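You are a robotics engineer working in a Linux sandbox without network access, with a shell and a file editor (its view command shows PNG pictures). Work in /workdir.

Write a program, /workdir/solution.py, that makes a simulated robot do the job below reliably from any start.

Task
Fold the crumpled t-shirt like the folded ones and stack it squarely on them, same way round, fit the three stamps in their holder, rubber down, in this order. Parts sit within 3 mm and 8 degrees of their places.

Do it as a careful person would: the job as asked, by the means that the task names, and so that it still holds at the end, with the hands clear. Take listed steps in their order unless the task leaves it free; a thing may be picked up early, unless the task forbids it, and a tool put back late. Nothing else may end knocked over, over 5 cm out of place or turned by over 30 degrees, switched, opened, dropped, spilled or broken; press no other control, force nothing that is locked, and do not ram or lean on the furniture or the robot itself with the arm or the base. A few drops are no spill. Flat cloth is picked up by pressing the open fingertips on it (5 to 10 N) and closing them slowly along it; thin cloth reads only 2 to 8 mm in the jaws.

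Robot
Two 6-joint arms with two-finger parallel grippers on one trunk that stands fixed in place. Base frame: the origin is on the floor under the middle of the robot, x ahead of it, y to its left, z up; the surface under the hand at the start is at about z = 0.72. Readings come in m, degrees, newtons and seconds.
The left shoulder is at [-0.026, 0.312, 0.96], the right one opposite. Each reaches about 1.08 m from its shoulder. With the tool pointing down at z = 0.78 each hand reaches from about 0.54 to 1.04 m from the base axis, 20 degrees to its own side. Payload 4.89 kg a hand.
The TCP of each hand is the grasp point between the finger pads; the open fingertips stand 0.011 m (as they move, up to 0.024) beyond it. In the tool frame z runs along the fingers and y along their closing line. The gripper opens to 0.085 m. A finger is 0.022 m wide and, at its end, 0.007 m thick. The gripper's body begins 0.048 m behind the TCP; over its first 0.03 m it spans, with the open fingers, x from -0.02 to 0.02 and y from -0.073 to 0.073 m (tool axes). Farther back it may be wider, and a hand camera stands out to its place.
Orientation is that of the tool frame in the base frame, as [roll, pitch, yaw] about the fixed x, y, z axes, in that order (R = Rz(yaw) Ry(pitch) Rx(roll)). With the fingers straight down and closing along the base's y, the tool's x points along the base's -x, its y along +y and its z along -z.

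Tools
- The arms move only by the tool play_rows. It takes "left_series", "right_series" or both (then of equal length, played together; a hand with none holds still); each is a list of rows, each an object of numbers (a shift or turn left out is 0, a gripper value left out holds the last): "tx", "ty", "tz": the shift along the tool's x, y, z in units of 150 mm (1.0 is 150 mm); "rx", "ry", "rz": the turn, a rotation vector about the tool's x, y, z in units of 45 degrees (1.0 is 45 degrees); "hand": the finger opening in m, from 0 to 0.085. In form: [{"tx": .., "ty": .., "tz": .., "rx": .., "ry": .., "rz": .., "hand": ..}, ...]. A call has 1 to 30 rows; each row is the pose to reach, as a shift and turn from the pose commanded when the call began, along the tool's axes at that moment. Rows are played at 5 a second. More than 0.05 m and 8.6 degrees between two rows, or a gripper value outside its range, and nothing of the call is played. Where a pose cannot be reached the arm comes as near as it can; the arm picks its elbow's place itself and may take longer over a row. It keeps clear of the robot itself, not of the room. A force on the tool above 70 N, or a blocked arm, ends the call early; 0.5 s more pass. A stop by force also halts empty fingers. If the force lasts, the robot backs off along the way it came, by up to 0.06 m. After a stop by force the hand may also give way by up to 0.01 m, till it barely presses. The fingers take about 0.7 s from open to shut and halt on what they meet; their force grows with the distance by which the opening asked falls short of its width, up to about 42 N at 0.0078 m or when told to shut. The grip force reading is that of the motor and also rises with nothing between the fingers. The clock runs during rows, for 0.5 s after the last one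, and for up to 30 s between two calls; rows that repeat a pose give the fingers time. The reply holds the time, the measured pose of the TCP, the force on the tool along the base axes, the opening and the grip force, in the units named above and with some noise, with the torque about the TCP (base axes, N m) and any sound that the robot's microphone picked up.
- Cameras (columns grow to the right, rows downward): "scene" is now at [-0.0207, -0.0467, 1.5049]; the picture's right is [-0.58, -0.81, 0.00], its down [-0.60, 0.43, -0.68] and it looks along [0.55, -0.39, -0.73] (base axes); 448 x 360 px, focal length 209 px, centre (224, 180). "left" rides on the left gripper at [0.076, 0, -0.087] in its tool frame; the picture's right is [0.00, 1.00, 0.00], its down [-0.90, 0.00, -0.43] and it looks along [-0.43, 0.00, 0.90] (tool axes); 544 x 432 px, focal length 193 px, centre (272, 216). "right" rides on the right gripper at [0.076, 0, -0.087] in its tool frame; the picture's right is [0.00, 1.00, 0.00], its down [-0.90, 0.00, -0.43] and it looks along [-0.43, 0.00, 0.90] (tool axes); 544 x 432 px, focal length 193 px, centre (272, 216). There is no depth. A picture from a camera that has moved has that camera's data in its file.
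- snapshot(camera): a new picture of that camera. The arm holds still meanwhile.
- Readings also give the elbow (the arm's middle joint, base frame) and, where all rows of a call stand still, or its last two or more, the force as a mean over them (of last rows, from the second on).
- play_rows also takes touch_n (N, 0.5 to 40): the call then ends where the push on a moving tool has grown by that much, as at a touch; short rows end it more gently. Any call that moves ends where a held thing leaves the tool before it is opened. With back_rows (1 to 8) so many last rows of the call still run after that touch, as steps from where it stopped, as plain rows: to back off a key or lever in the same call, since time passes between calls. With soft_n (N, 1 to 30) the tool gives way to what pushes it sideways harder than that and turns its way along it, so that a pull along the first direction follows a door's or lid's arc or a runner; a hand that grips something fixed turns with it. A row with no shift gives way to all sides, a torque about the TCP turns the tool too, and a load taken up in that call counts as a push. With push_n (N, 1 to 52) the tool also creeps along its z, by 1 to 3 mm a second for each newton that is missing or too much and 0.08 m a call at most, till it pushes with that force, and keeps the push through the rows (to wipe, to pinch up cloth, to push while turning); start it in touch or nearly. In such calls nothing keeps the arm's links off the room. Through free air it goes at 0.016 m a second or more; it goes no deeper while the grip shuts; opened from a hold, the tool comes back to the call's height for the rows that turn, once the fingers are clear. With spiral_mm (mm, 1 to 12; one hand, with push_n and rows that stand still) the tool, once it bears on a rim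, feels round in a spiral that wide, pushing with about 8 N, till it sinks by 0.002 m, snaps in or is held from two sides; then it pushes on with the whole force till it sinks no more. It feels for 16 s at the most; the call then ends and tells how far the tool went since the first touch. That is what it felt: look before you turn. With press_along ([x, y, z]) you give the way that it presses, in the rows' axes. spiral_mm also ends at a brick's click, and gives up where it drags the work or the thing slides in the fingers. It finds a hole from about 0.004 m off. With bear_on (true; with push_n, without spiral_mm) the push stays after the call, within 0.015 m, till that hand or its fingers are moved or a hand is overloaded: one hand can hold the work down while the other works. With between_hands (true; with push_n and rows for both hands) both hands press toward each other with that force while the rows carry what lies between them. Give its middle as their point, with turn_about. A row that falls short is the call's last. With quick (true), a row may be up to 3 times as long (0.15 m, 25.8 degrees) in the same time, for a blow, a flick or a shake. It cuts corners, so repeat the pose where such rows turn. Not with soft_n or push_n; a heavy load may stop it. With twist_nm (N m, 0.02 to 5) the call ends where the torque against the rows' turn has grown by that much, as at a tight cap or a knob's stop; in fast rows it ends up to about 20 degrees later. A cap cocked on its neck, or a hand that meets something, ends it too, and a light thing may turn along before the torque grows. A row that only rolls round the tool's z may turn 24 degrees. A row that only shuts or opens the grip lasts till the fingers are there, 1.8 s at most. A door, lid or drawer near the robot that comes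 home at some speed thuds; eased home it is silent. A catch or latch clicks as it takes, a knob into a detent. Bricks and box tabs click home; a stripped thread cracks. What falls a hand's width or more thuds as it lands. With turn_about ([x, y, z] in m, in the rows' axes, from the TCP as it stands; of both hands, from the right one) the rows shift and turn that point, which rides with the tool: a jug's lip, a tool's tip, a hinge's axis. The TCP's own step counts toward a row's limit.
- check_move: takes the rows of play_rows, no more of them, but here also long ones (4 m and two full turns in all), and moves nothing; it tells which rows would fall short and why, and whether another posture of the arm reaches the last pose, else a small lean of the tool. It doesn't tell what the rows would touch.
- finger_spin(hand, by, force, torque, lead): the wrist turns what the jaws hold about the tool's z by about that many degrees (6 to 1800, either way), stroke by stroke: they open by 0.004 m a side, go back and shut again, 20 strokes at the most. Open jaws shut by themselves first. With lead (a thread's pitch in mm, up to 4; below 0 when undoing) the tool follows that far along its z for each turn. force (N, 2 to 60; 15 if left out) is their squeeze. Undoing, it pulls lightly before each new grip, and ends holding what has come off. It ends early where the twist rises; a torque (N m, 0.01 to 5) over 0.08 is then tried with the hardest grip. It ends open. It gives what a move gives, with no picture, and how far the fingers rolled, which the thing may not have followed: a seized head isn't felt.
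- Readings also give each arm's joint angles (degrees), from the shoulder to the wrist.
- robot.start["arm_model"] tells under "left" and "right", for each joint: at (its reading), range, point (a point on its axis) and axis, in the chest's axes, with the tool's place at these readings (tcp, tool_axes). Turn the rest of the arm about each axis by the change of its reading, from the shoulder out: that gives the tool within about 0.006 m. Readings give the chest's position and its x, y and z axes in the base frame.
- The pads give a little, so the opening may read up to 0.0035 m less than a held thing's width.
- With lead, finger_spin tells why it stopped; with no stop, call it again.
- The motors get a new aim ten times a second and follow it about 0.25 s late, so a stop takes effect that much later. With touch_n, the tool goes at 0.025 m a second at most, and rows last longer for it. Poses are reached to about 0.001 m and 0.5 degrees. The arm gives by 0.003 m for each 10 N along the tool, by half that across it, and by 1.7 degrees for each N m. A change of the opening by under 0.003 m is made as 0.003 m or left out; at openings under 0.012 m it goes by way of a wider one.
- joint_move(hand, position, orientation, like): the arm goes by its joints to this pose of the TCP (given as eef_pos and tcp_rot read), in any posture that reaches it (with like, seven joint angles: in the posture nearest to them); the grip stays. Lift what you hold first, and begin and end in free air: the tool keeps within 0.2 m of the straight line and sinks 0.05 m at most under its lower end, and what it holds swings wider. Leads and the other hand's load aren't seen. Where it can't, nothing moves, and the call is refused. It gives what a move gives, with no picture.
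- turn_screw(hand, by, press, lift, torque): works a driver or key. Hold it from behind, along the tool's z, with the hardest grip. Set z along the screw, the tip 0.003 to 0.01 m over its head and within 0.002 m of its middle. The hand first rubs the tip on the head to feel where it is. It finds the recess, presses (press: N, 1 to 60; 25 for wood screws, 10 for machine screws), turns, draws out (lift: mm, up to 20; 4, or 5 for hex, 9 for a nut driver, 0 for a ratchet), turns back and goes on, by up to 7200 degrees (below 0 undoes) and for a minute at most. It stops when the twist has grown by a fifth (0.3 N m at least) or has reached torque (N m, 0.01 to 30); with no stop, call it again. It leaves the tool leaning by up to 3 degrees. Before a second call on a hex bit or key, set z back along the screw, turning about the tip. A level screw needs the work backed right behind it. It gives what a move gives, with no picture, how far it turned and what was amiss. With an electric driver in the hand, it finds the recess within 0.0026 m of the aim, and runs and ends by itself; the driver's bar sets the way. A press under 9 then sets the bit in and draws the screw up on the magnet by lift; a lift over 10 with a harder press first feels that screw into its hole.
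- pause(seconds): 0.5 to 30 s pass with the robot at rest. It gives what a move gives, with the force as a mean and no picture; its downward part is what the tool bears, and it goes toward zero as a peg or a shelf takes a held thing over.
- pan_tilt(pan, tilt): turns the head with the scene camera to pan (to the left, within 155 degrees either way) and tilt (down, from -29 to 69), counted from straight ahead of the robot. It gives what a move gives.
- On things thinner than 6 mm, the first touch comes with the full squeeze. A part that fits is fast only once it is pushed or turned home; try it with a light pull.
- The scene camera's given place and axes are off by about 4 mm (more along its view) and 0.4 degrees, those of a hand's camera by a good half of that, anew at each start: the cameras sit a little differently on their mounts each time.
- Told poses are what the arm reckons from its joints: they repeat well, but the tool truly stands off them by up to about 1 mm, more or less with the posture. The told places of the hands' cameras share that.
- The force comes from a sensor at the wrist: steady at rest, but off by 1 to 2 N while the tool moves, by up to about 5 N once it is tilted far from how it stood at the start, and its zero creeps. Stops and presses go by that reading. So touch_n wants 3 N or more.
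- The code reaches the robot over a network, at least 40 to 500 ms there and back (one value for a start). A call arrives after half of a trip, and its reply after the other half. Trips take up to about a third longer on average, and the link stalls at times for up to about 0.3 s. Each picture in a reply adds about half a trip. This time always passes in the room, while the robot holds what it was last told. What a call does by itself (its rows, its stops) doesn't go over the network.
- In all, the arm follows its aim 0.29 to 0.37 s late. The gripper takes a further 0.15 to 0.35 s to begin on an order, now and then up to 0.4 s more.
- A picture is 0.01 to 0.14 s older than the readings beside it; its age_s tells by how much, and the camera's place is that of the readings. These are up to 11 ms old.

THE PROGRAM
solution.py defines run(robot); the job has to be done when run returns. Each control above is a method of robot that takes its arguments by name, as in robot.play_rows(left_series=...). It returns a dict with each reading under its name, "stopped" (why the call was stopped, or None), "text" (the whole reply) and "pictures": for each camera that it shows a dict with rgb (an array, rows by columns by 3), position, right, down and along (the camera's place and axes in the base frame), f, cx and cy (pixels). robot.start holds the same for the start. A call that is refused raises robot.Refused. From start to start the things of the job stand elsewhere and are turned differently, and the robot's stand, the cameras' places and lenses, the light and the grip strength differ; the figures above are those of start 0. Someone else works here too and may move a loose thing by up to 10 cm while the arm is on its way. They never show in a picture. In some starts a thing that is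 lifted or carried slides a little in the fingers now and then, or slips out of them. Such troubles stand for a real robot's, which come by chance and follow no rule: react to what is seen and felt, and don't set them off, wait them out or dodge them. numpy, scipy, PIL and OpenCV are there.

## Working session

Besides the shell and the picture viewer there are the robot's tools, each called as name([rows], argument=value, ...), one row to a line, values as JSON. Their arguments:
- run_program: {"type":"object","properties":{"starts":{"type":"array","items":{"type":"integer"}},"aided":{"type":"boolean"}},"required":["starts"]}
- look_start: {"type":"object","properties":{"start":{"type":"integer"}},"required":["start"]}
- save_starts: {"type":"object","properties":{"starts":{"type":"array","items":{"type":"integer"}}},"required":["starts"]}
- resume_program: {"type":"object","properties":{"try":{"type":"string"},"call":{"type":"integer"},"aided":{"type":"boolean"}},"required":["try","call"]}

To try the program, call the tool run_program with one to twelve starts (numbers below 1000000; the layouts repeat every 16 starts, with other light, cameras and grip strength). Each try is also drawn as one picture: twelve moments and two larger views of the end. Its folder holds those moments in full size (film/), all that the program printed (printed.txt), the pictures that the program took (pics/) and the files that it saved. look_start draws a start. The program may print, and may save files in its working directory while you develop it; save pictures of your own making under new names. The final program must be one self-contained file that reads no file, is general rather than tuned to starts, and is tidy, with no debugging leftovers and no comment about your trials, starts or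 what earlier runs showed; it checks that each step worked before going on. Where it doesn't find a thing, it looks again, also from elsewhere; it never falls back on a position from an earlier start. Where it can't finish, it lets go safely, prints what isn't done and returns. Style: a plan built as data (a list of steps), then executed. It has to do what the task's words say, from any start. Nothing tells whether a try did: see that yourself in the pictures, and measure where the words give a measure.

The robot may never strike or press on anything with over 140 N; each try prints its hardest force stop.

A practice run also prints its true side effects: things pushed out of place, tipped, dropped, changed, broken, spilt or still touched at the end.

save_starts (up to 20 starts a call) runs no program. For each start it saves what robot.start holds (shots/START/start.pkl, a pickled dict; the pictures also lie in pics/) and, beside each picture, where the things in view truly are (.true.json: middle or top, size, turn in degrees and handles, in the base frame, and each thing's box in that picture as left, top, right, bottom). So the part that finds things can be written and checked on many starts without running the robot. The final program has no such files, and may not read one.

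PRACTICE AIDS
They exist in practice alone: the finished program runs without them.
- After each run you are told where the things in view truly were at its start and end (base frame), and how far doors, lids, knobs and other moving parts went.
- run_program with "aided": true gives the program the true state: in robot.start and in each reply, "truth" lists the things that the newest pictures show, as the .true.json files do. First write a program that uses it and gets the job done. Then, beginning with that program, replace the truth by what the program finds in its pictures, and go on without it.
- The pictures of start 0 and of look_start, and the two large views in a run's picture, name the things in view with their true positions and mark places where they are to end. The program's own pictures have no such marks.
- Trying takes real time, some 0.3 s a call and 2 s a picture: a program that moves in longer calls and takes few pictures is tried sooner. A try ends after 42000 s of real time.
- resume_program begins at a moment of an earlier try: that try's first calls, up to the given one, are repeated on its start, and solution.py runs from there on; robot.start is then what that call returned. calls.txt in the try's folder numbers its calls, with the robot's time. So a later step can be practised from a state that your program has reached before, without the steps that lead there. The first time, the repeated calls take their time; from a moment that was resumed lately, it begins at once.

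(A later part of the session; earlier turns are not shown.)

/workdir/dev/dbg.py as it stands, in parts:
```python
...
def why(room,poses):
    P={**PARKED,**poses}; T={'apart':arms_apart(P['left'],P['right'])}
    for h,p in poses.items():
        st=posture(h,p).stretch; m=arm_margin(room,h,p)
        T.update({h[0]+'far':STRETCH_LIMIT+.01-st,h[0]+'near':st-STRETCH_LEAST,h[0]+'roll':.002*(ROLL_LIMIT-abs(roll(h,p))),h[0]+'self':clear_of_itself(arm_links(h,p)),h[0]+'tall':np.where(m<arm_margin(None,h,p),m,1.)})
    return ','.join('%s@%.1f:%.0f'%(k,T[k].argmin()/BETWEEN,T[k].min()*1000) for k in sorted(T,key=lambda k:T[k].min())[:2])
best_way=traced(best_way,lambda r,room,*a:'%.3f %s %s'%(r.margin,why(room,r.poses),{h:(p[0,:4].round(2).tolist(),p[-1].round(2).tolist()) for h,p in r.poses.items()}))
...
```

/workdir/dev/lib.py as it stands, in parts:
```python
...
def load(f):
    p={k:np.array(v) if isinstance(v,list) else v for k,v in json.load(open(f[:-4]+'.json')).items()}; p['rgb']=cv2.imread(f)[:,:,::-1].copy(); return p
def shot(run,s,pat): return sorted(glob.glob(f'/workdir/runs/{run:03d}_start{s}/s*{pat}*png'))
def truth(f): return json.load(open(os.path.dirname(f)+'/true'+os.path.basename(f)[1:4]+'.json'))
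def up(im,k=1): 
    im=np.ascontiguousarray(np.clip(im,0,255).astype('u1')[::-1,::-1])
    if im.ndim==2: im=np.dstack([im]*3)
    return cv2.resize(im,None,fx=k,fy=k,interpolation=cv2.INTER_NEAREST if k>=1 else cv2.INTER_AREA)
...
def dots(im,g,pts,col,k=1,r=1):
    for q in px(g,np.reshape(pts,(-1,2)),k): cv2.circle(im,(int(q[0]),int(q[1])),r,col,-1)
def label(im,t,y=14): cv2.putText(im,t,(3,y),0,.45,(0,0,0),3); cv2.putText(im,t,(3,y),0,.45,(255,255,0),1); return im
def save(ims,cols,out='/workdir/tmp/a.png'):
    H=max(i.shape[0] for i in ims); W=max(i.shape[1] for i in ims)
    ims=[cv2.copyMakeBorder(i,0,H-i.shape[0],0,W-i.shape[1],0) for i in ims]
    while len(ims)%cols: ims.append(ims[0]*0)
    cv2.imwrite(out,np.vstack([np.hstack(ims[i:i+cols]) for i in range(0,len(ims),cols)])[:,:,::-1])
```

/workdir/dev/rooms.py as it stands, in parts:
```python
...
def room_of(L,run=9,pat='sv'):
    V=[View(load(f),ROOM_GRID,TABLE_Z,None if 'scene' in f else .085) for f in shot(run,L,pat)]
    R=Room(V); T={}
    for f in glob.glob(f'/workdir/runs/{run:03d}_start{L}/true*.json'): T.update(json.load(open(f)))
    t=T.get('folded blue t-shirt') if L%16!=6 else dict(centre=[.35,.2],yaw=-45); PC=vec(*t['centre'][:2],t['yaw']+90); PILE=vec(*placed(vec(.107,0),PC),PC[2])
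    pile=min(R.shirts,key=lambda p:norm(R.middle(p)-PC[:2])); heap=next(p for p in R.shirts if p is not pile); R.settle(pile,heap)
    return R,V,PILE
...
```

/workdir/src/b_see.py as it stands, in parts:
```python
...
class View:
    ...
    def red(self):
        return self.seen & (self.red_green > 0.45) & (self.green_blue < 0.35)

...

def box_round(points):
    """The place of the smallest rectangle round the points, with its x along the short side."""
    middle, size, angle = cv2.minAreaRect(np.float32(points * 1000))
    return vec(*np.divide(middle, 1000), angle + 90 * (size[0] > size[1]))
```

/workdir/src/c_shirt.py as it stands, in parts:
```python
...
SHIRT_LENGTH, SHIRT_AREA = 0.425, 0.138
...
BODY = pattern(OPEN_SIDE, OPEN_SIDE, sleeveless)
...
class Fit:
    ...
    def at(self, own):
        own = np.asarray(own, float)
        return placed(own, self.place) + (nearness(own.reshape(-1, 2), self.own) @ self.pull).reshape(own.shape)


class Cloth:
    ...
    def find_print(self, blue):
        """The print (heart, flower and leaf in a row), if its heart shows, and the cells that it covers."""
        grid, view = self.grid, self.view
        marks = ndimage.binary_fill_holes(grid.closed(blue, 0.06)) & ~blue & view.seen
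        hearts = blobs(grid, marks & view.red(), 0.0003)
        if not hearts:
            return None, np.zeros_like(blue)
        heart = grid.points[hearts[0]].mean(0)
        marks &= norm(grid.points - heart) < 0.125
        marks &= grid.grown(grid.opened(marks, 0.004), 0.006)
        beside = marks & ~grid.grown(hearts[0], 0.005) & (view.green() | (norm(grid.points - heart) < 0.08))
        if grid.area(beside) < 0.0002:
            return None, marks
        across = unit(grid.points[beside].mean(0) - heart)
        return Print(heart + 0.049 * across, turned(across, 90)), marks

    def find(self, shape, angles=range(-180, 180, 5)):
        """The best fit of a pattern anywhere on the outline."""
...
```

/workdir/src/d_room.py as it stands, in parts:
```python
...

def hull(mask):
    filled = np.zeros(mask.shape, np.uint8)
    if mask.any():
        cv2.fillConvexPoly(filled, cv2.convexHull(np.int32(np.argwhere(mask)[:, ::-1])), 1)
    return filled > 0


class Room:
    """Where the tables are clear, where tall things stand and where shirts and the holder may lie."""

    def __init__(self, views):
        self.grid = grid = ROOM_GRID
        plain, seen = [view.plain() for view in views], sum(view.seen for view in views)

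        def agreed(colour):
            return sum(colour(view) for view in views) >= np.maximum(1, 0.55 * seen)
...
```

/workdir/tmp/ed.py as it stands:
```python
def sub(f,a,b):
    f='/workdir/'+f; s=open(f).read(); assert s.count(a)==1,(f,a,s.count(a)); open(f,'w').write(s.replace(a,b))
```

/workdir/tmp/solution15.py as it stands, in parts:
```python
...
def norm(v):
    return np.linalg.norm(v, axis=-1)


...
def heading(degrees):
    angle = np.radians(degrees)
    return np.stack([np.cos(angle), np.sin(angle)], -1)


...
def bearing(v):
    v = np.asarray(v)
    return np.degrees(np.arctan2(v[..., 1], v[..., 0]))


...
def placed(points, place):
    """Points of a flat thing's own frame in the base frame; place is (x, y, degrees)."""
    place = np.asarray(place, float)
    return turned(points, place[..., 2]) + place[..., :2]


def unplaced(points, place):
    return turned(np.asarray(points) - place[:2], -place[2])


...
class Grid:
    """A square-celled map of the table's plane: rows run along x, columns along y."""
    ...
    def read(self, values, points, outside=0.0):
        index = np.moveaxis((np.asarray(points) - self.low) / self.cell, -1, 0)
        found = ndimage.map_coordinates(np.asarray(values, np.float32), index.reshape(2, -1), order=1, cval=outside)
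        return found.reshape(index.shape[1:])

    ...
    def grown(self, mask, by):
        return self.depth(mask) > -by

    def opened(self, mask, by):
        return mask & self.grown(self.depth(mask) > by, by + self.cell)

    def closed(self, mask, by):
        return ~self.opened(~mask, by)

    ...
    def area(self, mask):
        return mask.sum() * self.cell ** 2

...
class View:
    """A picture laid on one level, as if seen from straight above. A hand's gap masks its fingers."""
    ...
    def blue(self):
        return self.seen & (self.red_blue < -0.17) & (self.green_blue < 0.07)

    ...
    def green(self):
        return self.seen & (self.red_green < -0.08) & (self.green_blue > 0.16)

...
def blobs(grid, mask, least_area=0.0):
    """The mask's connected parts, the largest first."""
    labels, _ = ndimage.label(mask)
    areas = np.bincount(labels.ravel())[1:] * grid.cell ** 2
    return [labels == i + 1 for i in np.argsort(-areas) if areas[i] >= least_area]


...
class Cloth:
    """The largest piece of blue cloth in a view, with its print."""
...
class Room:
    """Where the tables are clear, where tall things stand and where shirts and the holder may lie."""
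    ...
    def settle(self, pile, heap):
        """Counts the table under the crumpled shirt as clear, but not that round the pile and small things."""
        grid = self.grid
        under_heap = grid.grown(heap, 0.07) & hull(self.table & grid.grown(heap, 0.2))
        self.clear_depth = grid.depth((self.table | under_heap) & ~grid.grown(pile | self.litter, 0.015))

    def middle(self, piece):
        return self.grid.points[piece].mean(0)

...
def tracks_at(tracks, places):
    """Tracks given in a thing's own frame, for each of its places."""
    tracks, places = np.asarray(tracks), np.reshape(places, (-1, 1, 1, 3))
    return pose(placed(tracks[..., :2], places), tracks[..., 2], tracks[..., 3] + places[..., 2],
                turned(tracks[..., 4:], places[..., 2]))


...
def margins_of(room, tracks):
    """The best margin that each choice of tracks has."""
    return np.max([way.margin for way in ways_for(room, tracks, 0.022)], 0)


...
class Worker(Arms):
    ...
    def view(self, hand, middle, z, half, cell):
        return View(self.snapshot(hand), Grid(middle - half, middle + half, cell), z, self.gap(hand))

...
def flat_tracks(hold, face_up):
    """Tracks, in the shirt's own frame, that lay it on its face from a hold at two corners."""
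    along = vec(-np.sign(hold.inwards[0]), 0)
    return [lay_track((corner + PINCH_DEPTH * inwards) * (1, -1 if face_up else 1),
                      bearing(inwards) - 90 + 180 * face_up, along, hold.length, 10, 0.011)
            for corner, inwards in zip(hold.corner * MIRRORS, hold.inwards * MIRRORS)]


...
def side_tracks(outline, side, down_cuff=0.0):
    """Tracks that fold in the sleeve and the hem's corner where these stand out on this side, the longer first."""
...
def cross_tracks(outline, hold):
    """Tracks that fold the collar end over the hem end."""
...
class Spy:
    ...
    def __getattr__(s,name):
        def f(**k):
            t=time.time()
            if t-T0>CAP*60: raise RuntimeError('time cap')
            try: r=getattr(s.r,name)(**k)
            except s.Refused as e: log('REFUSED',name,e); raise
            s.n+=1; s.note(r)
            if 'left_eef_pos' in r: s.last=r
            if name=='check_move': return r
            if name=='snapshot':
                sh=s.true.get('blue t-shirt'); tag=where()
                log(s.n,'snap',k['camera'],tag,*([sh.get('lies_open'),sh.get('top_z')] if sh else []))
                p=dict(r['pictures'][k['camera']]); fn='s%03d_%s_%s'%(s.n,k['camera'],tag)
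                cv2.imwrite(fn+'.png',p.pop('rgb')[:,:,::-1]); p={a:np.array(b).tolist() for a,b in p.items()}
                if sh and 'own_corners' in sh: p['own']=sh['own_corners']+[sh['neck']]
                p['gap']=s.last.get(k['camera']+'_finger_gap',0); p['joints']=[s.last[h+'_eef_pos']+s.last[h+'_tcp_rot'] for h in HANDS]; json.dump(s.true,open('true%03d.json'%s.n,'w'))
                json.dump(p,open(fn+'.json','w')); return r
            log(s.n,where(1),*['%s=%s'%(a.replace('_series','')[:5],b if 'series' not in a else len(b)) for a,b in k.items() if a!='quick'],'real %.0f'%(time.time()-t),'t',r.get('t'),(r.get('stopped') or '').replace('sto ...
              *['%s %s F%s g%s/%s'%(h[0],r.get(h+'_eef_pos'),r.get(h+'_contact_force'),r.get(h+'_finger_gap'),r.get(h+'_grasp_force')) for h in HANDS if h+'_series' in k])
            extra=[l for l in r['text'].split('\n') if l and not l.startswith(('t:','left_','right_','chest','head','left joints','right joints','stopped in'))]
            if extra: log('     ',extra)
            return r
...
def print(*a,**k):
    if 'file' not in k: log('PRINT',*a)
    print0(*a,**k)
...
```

resume_program(try="015_start10", call=3, aided=true)

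```text
start 10: the program ran to its end; ended at 15 s after 6 calls; force stops 0; side effects: none; picture: runs/016_start10/film.png
truly, at the start (base frame, m): blue t-shirt middle [0.344, -0.027, 0.755], its own corners (two of the hem, then the upper outer ends) [[0.298, -0.021, 0.723], [0.336, -0.037, 0.721], [0.371, -0.108, 0.721], [0.35, 0.078, 0.721]], the middle of its top edge [0.399, -0.026, 0.726], 21% lying open; square stamp middle [0.608, 0.462, 0.736], turned 132.0 degrees; round stamp middle [0.467, 0.739, 0.736], turned -77.0 degrees; oblong stamp middle [0.465, 0.614, 0.736], turned -21.0 degrees; short divider middle [0.78, -0.125, 0.751], turned 180.0 degrees; gift crate leaflet middle [0.591, -0.28, 0.853], turned 90.0 degrees; short divider middle [0.78, -0.185, 0.751], turned 180.0 degrees; folded blue t-shirt middle [0.283, 0.653, 0.751], turned -89.0 degrees; red towel middle [0.874, 0.144, 0.745], its own corners [[0.903, 0.137, 0.724], [0.836, 0.209, 0.724], [0.862, 0.068, 0.759], [0.931, 0.014, 0.724]], 23% lying open; folded blue t-shirt middle [0.294, 0.646, 0.73], turned -91.0 degrees; greeting board middle [0.89, -0.155, 0.768], turned 90.0 degrees
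truly, at the end (base frame, m): blue t-shirt middle [0.344, -0.027, 0.755], its own corners (two of the hem, then the upper outer ends) [[0.298, -0.021, 0.723], [0.336, -0.037, 0.721], [0.371, -0.108, 0.721], [0.35, 0.078, 0.721]], the middle of its top edge [0.399, -0.026, 0.726], 21% lying open; square stamp middle [0.608, 0.462, 0.736], turned 132.0 degrees; round stamp middle [0.467, 0.739, 0.736], turned -77.0 degrees; oblong stamp middle [0.465, 0.614, 0.736], turned -21.0 degrees
wall 767 797 /workdir/runs/016_start10 True ['stopped', 'text', 't'] 2
```

resume_program(try="015_start1", call=3, aided=true)

```text
start 1: the program ran to its end; ended at 14 s after 6 calls; force stops 0; side effects: none; picture: runs/017_start1/film.png
truly, at the start (base frame, m): blue t-shirt middle [0.362, -0.058, 0.755], its own corners (two of the hem, then the upper outer ends) [[0.321, -0.079, 0.723], [0.362, -0.072, 0.721], [0.43, -0.11, 0.721], [0.308, 0.031, 0.721]], the middle of its top edge [0.407, -0.027, 0.727], 21% lying open; square stamp middle [0.479, 0.431, 0.736], turned 176.0 degrees; round stamp middle [0.515, 0.659, 0.736], turned -97.0 degrees; oblong stamp middle [0.515, 0.524, 0.736], turned 156.0 degrees; folded blue t-shirt middle [0.333, 0.603, 0.751], turned -89.0 degrees; folded blue t-shirt middle [0.344, 0.596, 0.73], turned -91.0 degrees; gift crate leaflet middle [0.641, -0.33, 0.853], turned 90.0 degrees; short divider middle [0.83, -0.175, 0.751], turned 180.0 degrees
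truly, at the end (base frame, m): blue t-shirt middle [0.362, -0.058, 0.755], its own corners (two of the hem, then the upper outer ends) [[0.321, -0.079, 0.723], [0.362, -0.072, 0.721], [0.43, -0.11, 0.721], [0.308, 0.031, 0.721]], the middle of its top edge [0.407, -0.027, 0.727], 21% lying open; square stamp middle [0.479, 0.431, 0.736], turned 176.0 degrees; round stamp middle [0.515, 0.659, 0.736], turned -97.0 degrees; oblong stamp middle [0.515, 0.524, 0.736], turned 156.0 degrees
wall 883 911 /workdir/runs/017_start1 True ['stopped', 'text', 't'] 2
```

```bash
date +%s | cut -c8-; ls /workdir/runs | tail -4
```

```text
926
015_start4
015_start9
016_start10
017_start1
```

```bash
cd /workdir && cat dev/rooms.py dev/lib.py | cut -c1-220; python - <<'EOF'
import json,glob
for L in range(16):
    T={}
    for f in glob.glob(f'/workdir/shots/{L}/pics/*.true.json')+glob.glob(f'/workdir/runs/009_start{L}/true*.json'):
        j=json.load(open(f))
        for t in (j['things'] if 'things' in j else j.values()):
            if not(t['name'].startswith('folded') and t['centre'][2]<.74): T[t['name']]=t
    g=lambda n:T[n]['centre'][:2] if n in T else None
    print(L,g('folded blue t-shirt'),T.get('folded blue t-shirt',{}).get('yaw'),'leaf',g('gift crate leaflet'),[g(s+' stamp') for s in ('square','round','oblong')])
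EOF
```

```text
exec(open('/workdir/dev/lib.py').read())
HEAPS={0:(.462,-.886),1:(.362,-.058),2:(.385,-.039),3:(.429,-.774),4:(.363,-.822),5:(.376,-.895),6:(.852,-.318),7:(.39,-.868),8:(.392,-.117),9:(.364,-.062),10:(.344,-.027),11:(.424,-.176),12:(.462,-.009),13:(.355,-.019),
def room_of(L,run=9,pat='sv'):
    V=[View(load(f),ROOM_GRID,TABLE_Z,None if 'scene' in f else .085) for f in shot(run,L,pat)]
    R=Room(V); T={}
    for f in glob.glob(f'/workdir/runs/{run:03d}_start{L}/true*.json'): T.update(json.load(open(f)))
    t=T.get('folded blue t-shirt') if L%16!=6 else dict(centre=[.35,.2],yaw=-45); PC=vec(*t['centre'][:2],t['yaw']+90); PILE=vec(*placed(vec(.107,0),PC),PC[2])
    pile=min(R.shirts,key=lambda p:norm(R.middle(p)-PC[:2])); heap=next(p for p in R.shirts if p is not pile); R.settle(pile,heap)
    return R,V,PILE
def room_pic(R,V):
    w=sum(v.seen for v in V); im=sum(v.rgb*v.seen[...,None] for v in V)/np.maximum(w,1)[...,None]
    im[R.tall_distance<0]=im[R.tall_distance<0]*.5+(120,0,0); im[(R.clear_depth>0)&(R.clear_depth<.012)]=(0,255,0)
    return up(im,2)
import glob,json,sys,pickle,os,time
for f in sorted(glob.glob('/workdir/src/*.py')): exec(compile(open(f).read(),f,'exec'))
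np.set_printoptions(precision=4,suppress=True,linewidth=200)
def load(f):
    p={k:np.array(v) if isinstance(v,list) else v for k,v in json.load(open(f[:-4]+'.json')).items()}; p['rgb']=cv2.imread(f)[:,:,::-1].copy(); return p
def shot(run,s,pat): return sorted(glob.glob(f'/workdir/runs/{run:03d}_start{s}/s*{pat}*png'))
def truth(f): return json.load(open(os.path.dirname(f)+'/true'+os.path.basename(f)[1:4]+'.json'))
def up(im,k=1): 
    im=np.ascontiguousarray(np.clip(im,0,255).astype('u1')[::-1,::-1])
    if im.ndim==2: im=np.dstack([im]*3)
    return cv2.resize(im,None,fx=k,fy=k,interpolation=cv2.INTER_NEAREST if k>=1 else cv2.INTER_AREA)
def px(g,p,k=1):
    n=np.array(g.points.shape[:2]); i=(n-.5-(np.asarray(p)-g.low)/g.cell)*k
    return np.round(i[...,::-1]).astype(int)
def dots(im,g,pts,col,k=1,r=1):
    for q in px(g,np.reshape(pts,(-1,2)),k): cv2.circle(im,(int(q[0]),int(q[1])),r,col,-1)
def label(im,t,y=14): cv2.putText(im,t,(3,y),0,.45,(0,0,0),3); cv2.putText(im,t,(3,y),0,.45,(255,255,0),1); return im
def save(ims,cols,out='/workdir/tmp/a.png'):
    H=max(i.shape[0] for i in ims); W=max(i.shape[1] for i in ims)
    ims=[cv2.copyMakeBorder(i,0,H-i.shape[0],0,W-i.shape[1],0) for i in ims]
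    while len(ims)%cols: ims.append(ims[0]*0)
    cv2.imwrite(out,np.vstack([np.hstack(ims[i:i+cols]) for i in range(0,len(ims),cols)])[:,:,::-1])
0 [0.376, -0.15] -89.0 leaf None [[0.444, -0.35], [0.57, -0.093], [0.559, -0.271]]
1 [0.333, 0.603] -89.0 leaf [0.641, -0.33] [[0.479, 0.431], [0.515, 0.659], [0.515, 0.524]]
2 [0.382, 0.668] -86.0 leaf [0.691, -0.28] [[0.56, 0.57], [0.568, 0.74], [0.68, 0.457]]
3 [0.383, -0.147] -89.0 leaf None [[0.573, -0.381], [0.568, -0.068], [0.571, -0.22]]
4 [0.385, -0.129] -84.0 leaf None [[0.486, -0.327], [0.578, -0.001], [0.574, -0.116]]
5 [0.383, -0.147] -89.0 leaf None [[0.674, -0.326], [0.574, -0.062], [0.574, -0.209]]
6 None None leaf None [[0.684, 0.273], [0.445, 0.363], [0.535, 0.168]]
7 [0.383, -0.147] -89.0 leaf None [[0.622, -0.387], [0.566, -0.056], [0.574, -0.142]]
8 [0.378, 0.56] -87.0 leaf None [[0.592, 0.339], [0.564, 0.628], [0.552, 0.505]]
9 [0.333, 0.703] -89.0 leaf [0.641, -0.23] [[0.424, 0.517], [0.523, 0.738], [0.55, 0.418]]
10 [0.283, 0.653] -89.0 leaf [0.591, -0.28] [[0.608, 0.462], [0.467, 0.739], [0.465, 0.614]]
11 [0.38, 0.557] -90.0 leaf None [[0.606, 0.388], [0.565, 0.624], [0.572, 0.698]]
12 [0.383, 0.653] -89.0 leaf [0.691, -0.28] [[0.504, 0.436], [0.575, 0.737], [0.585, 0.549]]
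13 [0.333, 0.703] -89.0 leaf [0.641, -0.23] [[0.584, 0.48], [0.522, 0.744], [0.47, 0.445]]
14 [0.33, 0.577] -86.0 leaf [0.641, -0.33] [[0.532, 0.336], [0.512, 0.667], [0.52, 0.607]]
15 [0.333, 0.603] -89.0 leaf [0.641, -0.33] [[0.588, 0.328], [0.523, 0.706], [0.523, 0.525]]
```

```bash
cd /workdir && grep -n -A3 -B4 'would meet' runs/015_start4/log.txt | cut -c1-420; cat > tmp/t1.py <<'EOF'
exec(open('/workdir/dev/rooms.py').read())
import re
for run,L,n in ((15,4,47),(15,0,27),(15,1,27),(15,13,56),(15,13,67),(15,10,38),(15,13,38),(15,9,38)):
    f=glob.glob(f'/workdir/runs/{run:03d}_start{L}/s{n:03d}*png')[0]; p=load(f); c=(p['own'][:,:2].max(0)+p['own'][:,:2].min(0))/2
    g=Grid(c-.42,c+.42,.002); v=View(p,g,.728,.085); cl=Cloth(v); blue=blobs(g,g.opened(v.blue(),.003),.008)[0]
    marks=ndimage.binary_fill_holes(g.closed(blue,.06))&~blue
    near=g.grown(blue,.03)
    print(L,n,cl.print is not None,'red in marks',g.area(marks&v.red())*1e4,'red near',g.area(near&v.red())*1e4,'green',g.area(marks&v.green())*1e4,g.area(near&v.green())*1e4)
EOF
python tmp/t1.py
```

```text
72-  # pinch check_cloth_unmoved [0. 0.] cpu 0.0
73-51 pinch left=8 right=8 push_=6 real 252 t 181.6  l [0.4931, 0.4011, 0.746] F[-2.1, -1.2, 5.3] g0.0028/28.7 r [0.5659, 0.1595, 0.7463] F[-2.2, 0.6, 5.9] g0.0032/29.0
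74-52 carry left=17 right=17 real 396 t 185.9  l [0.4407, 0.0135, 1.1923] F[-0.4, 1.0, -0.4] g0.0028/28.6 r [0.2483, 0.1682, 1.1914] F[0.4, -0.2, -0.4] g0.0032/28.9
75-53 lay_down left=13 right=13 real 273 t 188.8  l [0.5494, 0.1452, 1.0011] F[-0.5, -0.1, 0.3] g0.0028/28.9 r [0.3451, 0.2843, 1.0192] F[-0.1, -0.5, -0.4] g0.0032/28.7
76:      ['right hand out of reach, approached as far as the arm can: row 5 (row 5: the arm would meet the other arm; short by 0.026 m and 0.0 degrees)']
77-PRINT spread the shirt out on its face: a move ended early (out of reach)
78-54 let_go left=8 right=8 real 240 t 192.1  l [0.4407, 0.0153, 1.201] F[-0.4, -0.5, -0.9] g0.0028/28.5 r [0.2489, 0.1693, 1.1972] F[-0.3, 0.2, -0.9] g0.0032/28.5
79-55 let_go left=28 right=28 real 264 t 198.7  l [0.4911, 0.4026, 0.7544] F[-0.5, -0.2, 4.7] g0.0028/29.5 r [0.5655, 0.1588, 0.7552] F[1.3, 0.9, 5.0] g0.0032/28.9
4 47 False red in marks 2.92 red near 7.999999999999999 green 1.44 2.6399999999999997
0 27 False red in marks 4.68 red near 6.319999999999999 green 0.0 0.0
1 27 False red in marks 0.0 red near 0.0 green 0.0 0.0
13 56 False red in marks 0.0 red near 0.0 green 0.0 0.0
13 67 False red in marks 0.0 red near 0.0 green 0.0 20.48
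10 38 False red in marks 0.0 red near 0.0 green 0.0 0.0
13 38 True red in marks 9.639999999999999 red near 9.639999999999999 green 4.28 12.2
9 38 True red in marks 9.04 red near 9.04 green 3.5599999999999996 15.479999999999999
```

```bash
cd /workdir && cat > tmp/p.py <<'EOF'
exec(open('/workdir/tmp/ed.py').read())
sub('src/c_shirt.py','''        marks = ndimage.binary_fill_holes(grid.closed(blue, 0.06)) & ~blue & view.seen
        hearts = blobs(grid, marks & view.red(), 0.0003)
        if not hearts:
            return None, np.zeros_like(blue)
        heart = grid.points[hearts[0]].mean(0)
''','''        hearts = blobs(grid, hull(blue) & grid.grown(blue, 0.03) & view.red(), 0.0003)
        if not hearts:
            return None, np.zeros_like(blue)
        heart = grid.points[hearts[0]].mean(0)
        marks = ndimage.binary_fill_holes(grid.closed(blue | hearts[0], 0.06)) & ~blue & view.seen
''')
s=open('/workdir/src/d_room.py').read(); i=s.index('def hull'); j=s.index('class Room')
h=s[i:j]; open('/workdir/src/d_room.py','w').write(s[:i]+s[j:])
sub('src/b_see.py','def box_round',h+'def box_round')
EOF
python tmp/p.py; python tmp/t1.py | cut -c1-20; cat > tmp/t2.py <<'EOF'
exec(open('/workdir/dev/lib.py').read())
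ims=[]
for d in sorted(glob.glob('/workdir/runs/01[245]_start*')):
    for f in sorted(glob.glob(d+'/s*find_shirt*png')):
        t=truth(f).get('blue t-shirt',{})
        if t.get('lies_open',0)<.74: continue
        p=load(f); c=(p['own'][:,:2].max(0)+p['own'][:,:2].min(0))/2
        g=Grid(c-.34,c+.34,.002); v=View(p,g,.728,.085); cl=Cloth(v)
        if cl.print or cl.area<.76*SHIRT_AREA: continue
        fit=cl.find(BODY)
        if fit.share<.9: continue
        body=fit.own[:,0]<-.22; bend=norm(fit.at(fit.own)-placed(fit.own,fit.place))
        own=unplaced(g.points,fit.place); zone=(abs(own[...,1])<.10)&(own[...,0]>-.39)&(own[...,0]<-.06)
        L=v.light; e=abs(cv2.GaussianBlur(L,(0,0),1.5)-cv2.GaussianBlur(L,(0,0),7))
        o=unplaced(cl.outline,fit.place); w=[np.ptp(o[abs(o[:,0]-x)<.005,1]) for x in (-.39,-.31,-.24)]
        im=up(v.rgb)[20:-20,20:-20].copy()
        label(im,'%s:%s a%.2f s%.2f z%.3f'%(d[-9:].replace('start',''),os.path.basename(f)[1:4],cl.area/SHIRT_AREA,fit.share,t['top_z'])); label(im,'bend %.0f %.0f wr %.1f %.1f'%(bend[body].max()*1e3,bend.max()*1e3,e[zone].mean()*100,np.mean(e[zone]>.04)*100),30); label(im,'w %.0f %.0f %.0f L %.0f'%(*np.multiply(w,1e3),np.ptp(o[abs(o[:,1])<.06,0])*1e3),295)
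        ims.append(im)
save(ims,6)
EOF
python tmp/t2.py && echo OK
```

```text
4 47 True red in mar
0 27 True red in mar
1 27 False red in ma
13 56 False red in m
13 67 False red in m
10 38 False red in m
13 38 True red in ma
9 38 True red in mar
OK
```

View /workdir/tmp/a.png

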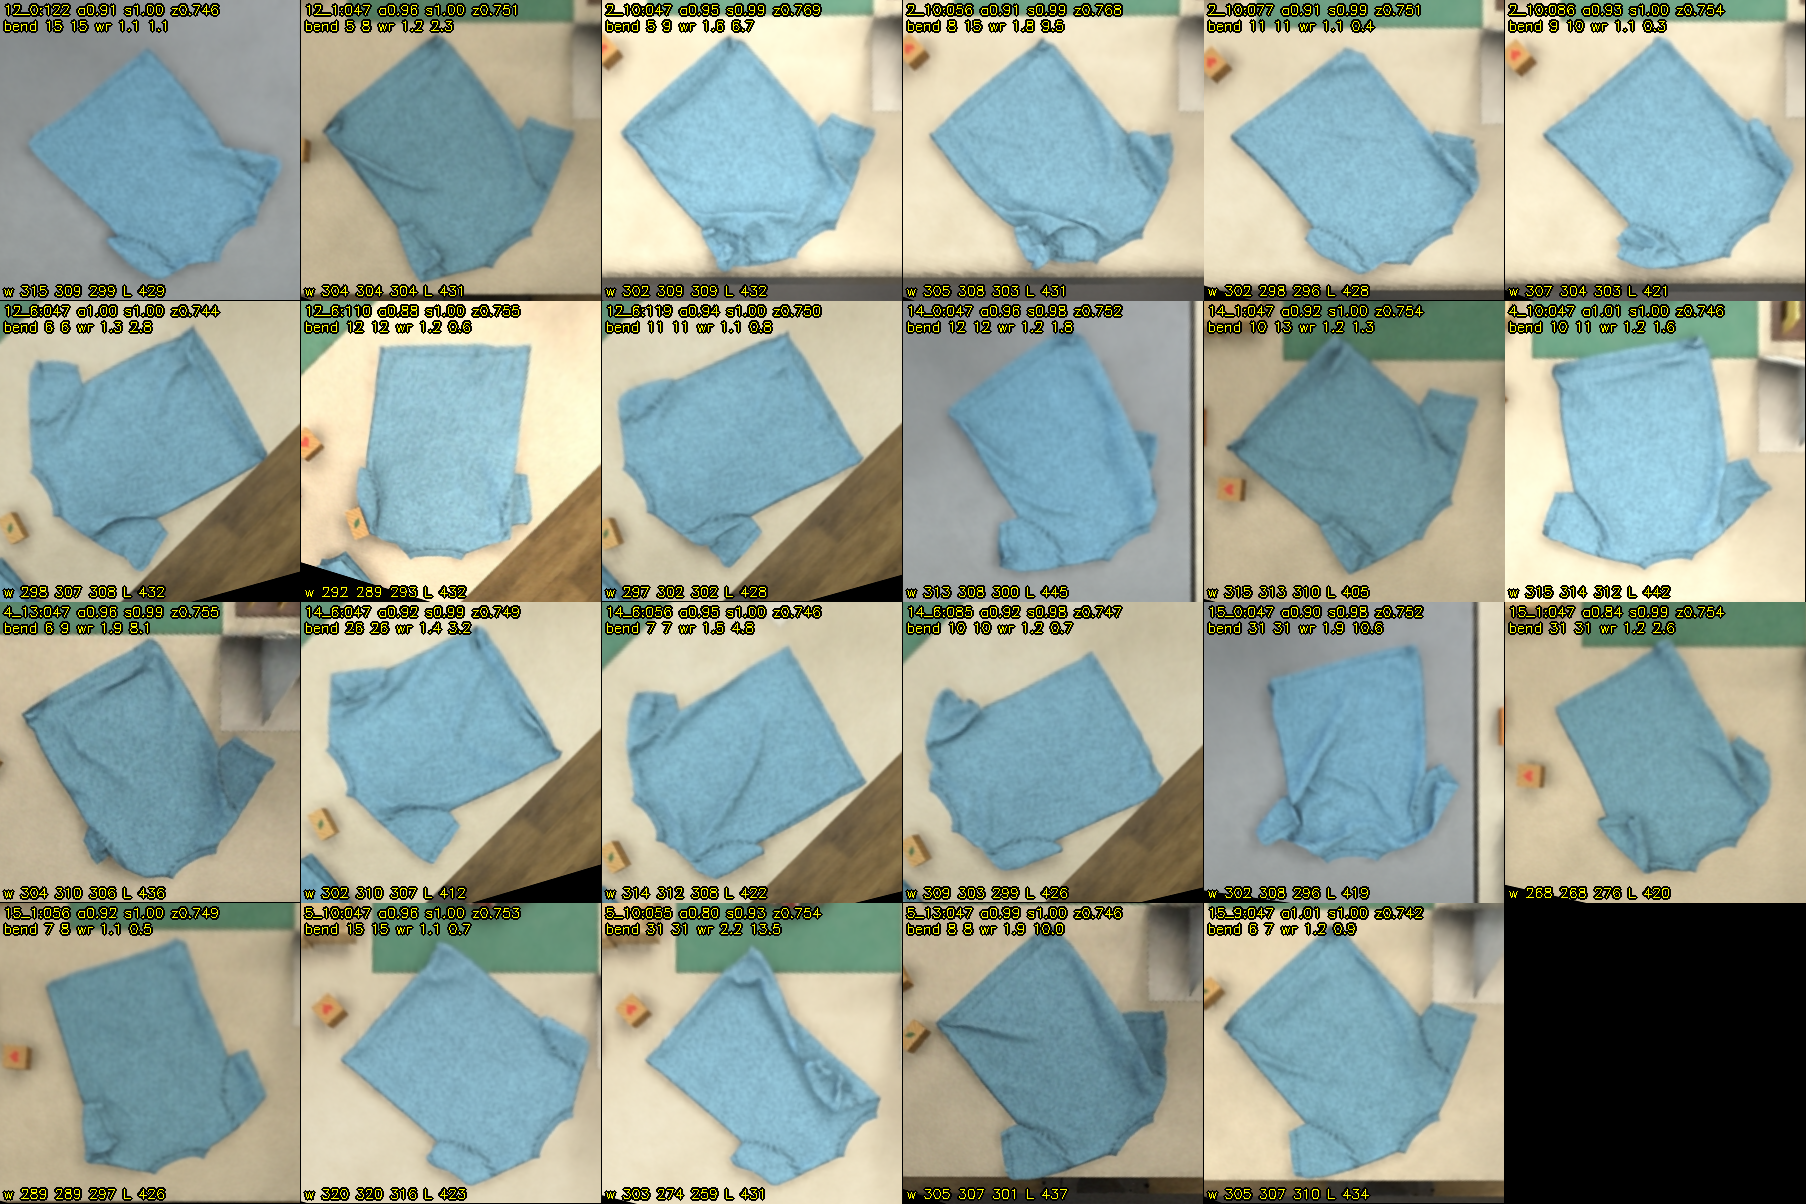

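```bash
cd /workdir && cat > tmp/t3.py <<'EOF'
exec(open('/workdir/dev/lib.py').read())
ims=[]
class G2:
    def __init__(s,pl,lo,hi,c): g=Grid(lo,hi,c); s.own=g; s.points=placed(g.points,pl); s.cell=c
for d in sorted(glob.glob('/workdir/runs/01[245]_start*')):
    fs=sorted(glob.glob(d+'/s*find_shirt*png')); T=[truth(f).get('blue t-shirt',{}) for f in fs]
    for i in range(2,len(fs)):
        if .24<T[i].get('lies_open',0)<.31 and .44<T[i-1]['lies_open']<.6 and T[i-2]['lies_open']>.5:
            k=max([j for j in range(i) if T[j]['lies_open']>.78] or [i-3])
            for j in (k,i-1,i):
                p=load(fs[j]); q=load(fs[i-1])['own'] if j>k else p['own']; pl=vec(*q[4,:2],bearing(q[4,:2]-q[:2,:2].mean(0)))
                g=G2(pl,(-.47,-.2),(.03,.2),.00185) if j==k else G2(pl,(-.47,-.13),(.03,.13),.00185); im=up(View(p,g,.735).rgb)
                for w,col in zip(p['own'][:4],((255,0,0),(255,128,0),(0,255,0),(0,255,255))): dots(im,g.own,unplaced(w[:2],pl),col,1,2)
                ims.append(label(im,'%s %.0f'%(d[-10:].replace('start',''),1000*T[j]['top_z']-720)))
rows=[np.hstack(ims[i:i+3]) for i in range(0,len(ims),3)]; save(rows,4)
EOF
python tmp/t3.py && echo OK
```

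```text
OK
```

View /workdir/tmp/a.png

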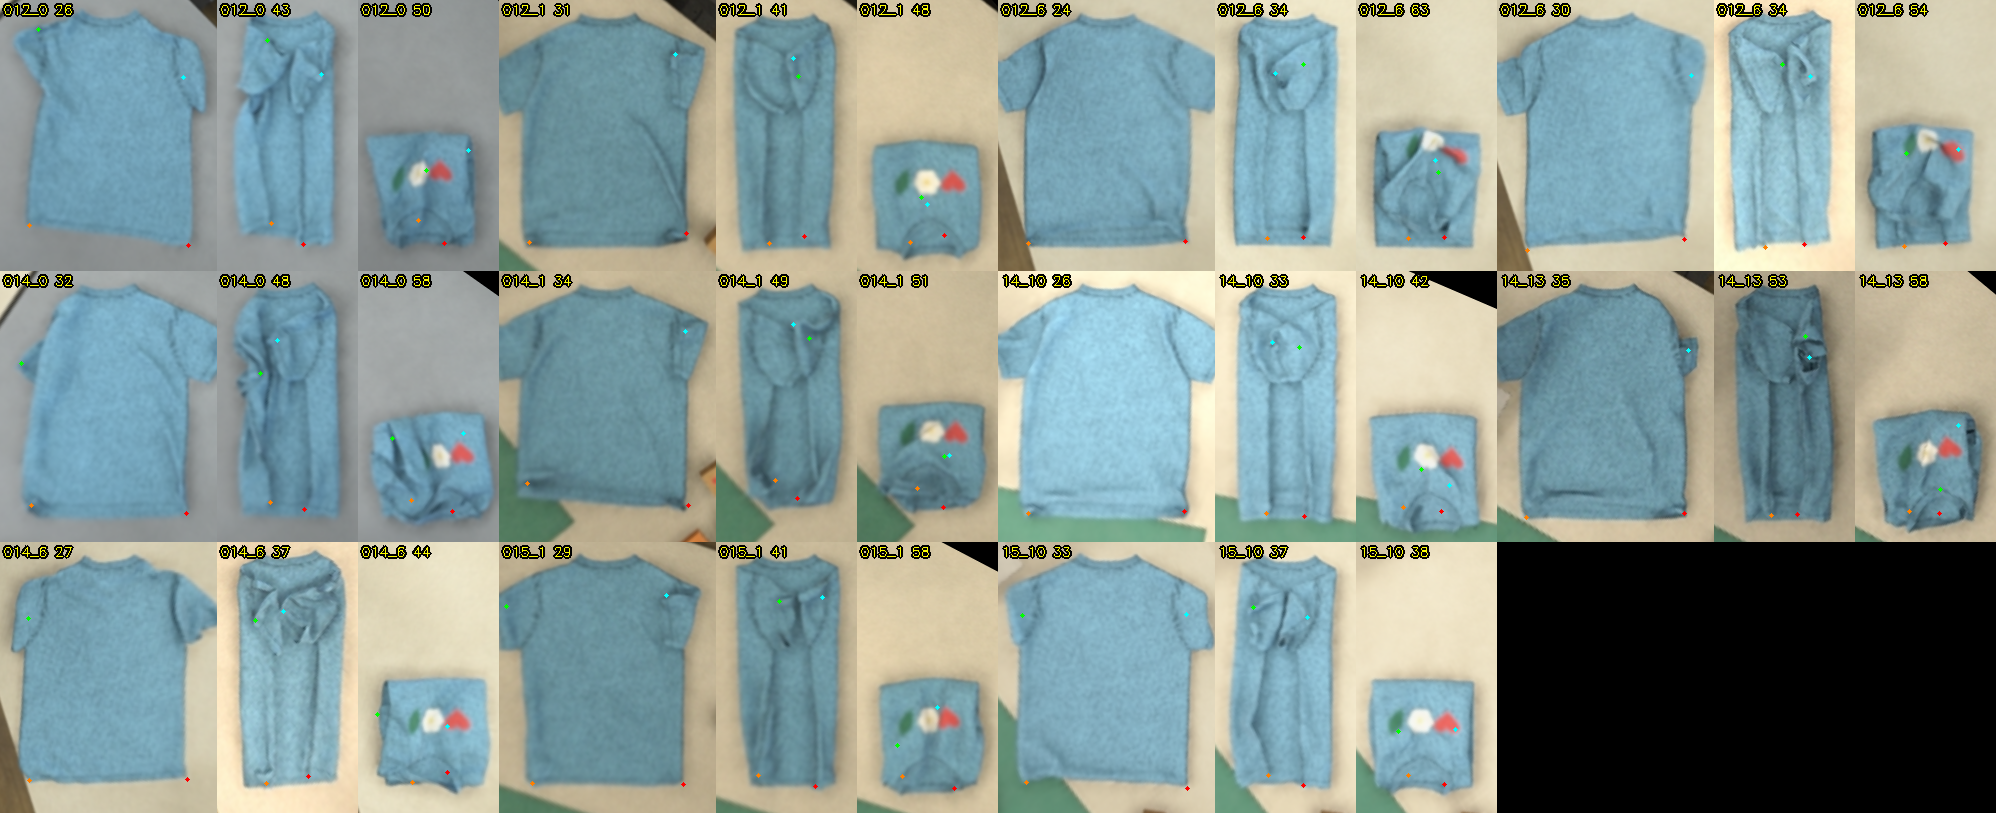

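```bash
cd /workdir && cat > tmp/t4.py <<'EOF'
exec(open('/workdir/dev/rooms.py').read())
exec(open('/workdir/dev/dbg.py').read().split('def why')[1].split('best_way=')[0].join(['def why','']))
import time
def room15(L):
    V=[View(load(f),ROOM_GRID,TABLE_Z,None if 'scene' in f else .085) for f in shot(15,L,'survey')]; R=Room(V); R0,_,P=room_of(L)
    pile=min(R.shirts,key=lambda p:norm(R.middle(p)-P[:2])); R.settle(pile,next(p for p in R.shirts if p is not pile)); return R,P
for L,pl in ((13,(0.274,0.014,-139.06)),(13,(0.289,0.035,-140)),(9,(0.285,0.008,-137.3))):
    R,P=room15(L); pl=vec(*pl)
    for name,D in (('8',np.vstack([l*heading(np.arange(0,360,90)) for l in (16,32)])),('12',np.vstack([16*heading(np.arange(0,360,90)),30*heading(np.arange(0,360,45))])),('16',np.vstack([l*heading(np.arange(0,360,45)) for l in (16,32)]))):
        DODGES=D; t=time.time(); out=[]
        C={'lay':flat_tracks(HEM_HOLD,True)}
        for i,h in enumerate(CROSS_HOLDS): C['x%d'%i]=cross_tracks(STRIP[0],h)
        for s in (1,-1):
            a,b=side_tracks(FLAT[0],s),side_tracks(FLAT[0],s,DOWN_CUFF); C['both%d'%s]=a; C['sl%d'%s]=a[:1]; C['dn%d'%s]=b[:1]; C['hem%d'%s]=a[1:]
        for k,tr in C.items():
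            w=best_way(R,tracks_at(tr,pl)); out.append('%s %.0f/%.0f%s'%(k,1000*margins_of(R,tracks_at(tr,pl))[0],w.margin*1000,' '+why(R,w.poses).split(',')[0] if w.margin<.005 and name=='16' else ''))
        print(L,name,'; '.join(out))
EOF
python tmp/t4.py
```

```text
13 8 lay 20/23; x0 -17/-15; x1 -5/5; x2 4/7; x3 -24/-23; x4 44/48; both1 -5/-4; sl1 -5/-4; dn1 -9/-8; hem1 51/107; both-1 -18/-16; sl-1 -17/-16; dn-1 -7/-7; hem-1 51/140
13 12 lay 18/20; x0 -17/-15; x1 -5/5; x2 4/7; x3 -24/-23; x4 44/48; both1 -5/-4; sl1 -5/-4; dn1 -9/-8; hem1 51/107; both-1 -18/-16; sl-1 -17/-16; dn-1 -7/-7; hem-1 51/140
13 16 lay 20/23; x0 -17/-15 rtall@4.0:-15; x1 -5/5 rtall@4.0:5; x2 4/7; x3 -24/-23 rtall@4.0:-23; x4 44/48; both1 -3/-2 rself@4.0:3; sl1 -2/-2 ltall@0.0:12; dn1 -9/-8 ltall@0.0:9; hem1 51/107; both-1 -18/-17 rself@0.0:-9; sl-1 -17/-17 rself@0.0:-9; dn-1 -7/-7 rself@0.0:2; hem-1 51/140
13 8 lay 17/19; x0 -13/12; x1 -0/10; x2 12/20; x3 -23/-23; x4 51/63; both1 -17/-17; sl1 -17/-17; dn1 -11/-11; hem1 51/97; both-1 -13/-12; sl-1 -13/-12; dn-1 4/5; hem-1 51/135
13 12 lay 16/17; x0 -13/12; x1 -0/10; x2 12/20; x3 -23/-23; x4 51/63; both1 -17/-17; sl1 -17/-17; dn1 -11/-11; hem1 51/97; both-1 -13/-12; sl-1 -12/-12; dn-1 4/5; hem-1 51/135
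13 16 lay 17/19; x0 -13/12; x1 -0/10; x2 12/20; x3 -23/-23 rtall@4.0:-23; x4 51/63; both1 -17/-17 rtall@0.0:3; sl1 -17/-17 ltall@0.0:3; dn1 -11/-11 ltall@0.0:3; hem1 51/97; both-1 -13/-12 rself@1.0:-7; sl-1 -13/-12 rself@1.0:-7; dn-1 4/5 rself@0.8:10; hem-1 51/135
9 8 lay 23/28; x0 -8/-7; x1 -3/14; x2 12/17; x3 -19/-18; x4 51/60; both1 -27/-27; sl1 -26/-26; dn1 -18/-18; hem1 51/107; both-1 -16/-14; sl-1 -15/-14; dn-1 -5/-5; hem-1 51/139
9 12 lay 20/22; x0 -8/-7; x1 -3/14; x2 12/17; x3 -19/-18; x4 51/60; both1 -27/-27; sl1 -26/-26; dn1 -18/-18; hem1 51/107; both-1 -15/-14; sl-1 -15/-14; dn-1 -5/-5; hem-1 51/139
9 16 lay 23/28; x0 -8/-7 rtall@4.0:-7; x1 -3/14; x2 12/17; x3 -19/-18 rtall@4.0:-18; x4 51/60; both1 -27/-27 rtall@0.0:-8; sl1 -26/-26 rroll@2.0:-23; dn1 -18/-18 ltall@0.0:-5; hem1 51/107; both-1 -16/-15 rtall@4.0:-15; sl-1 -15/-15 rtall@4.0:-15; dn-1 -5/-5 rself@0.0:4; hem-1 51/139
```

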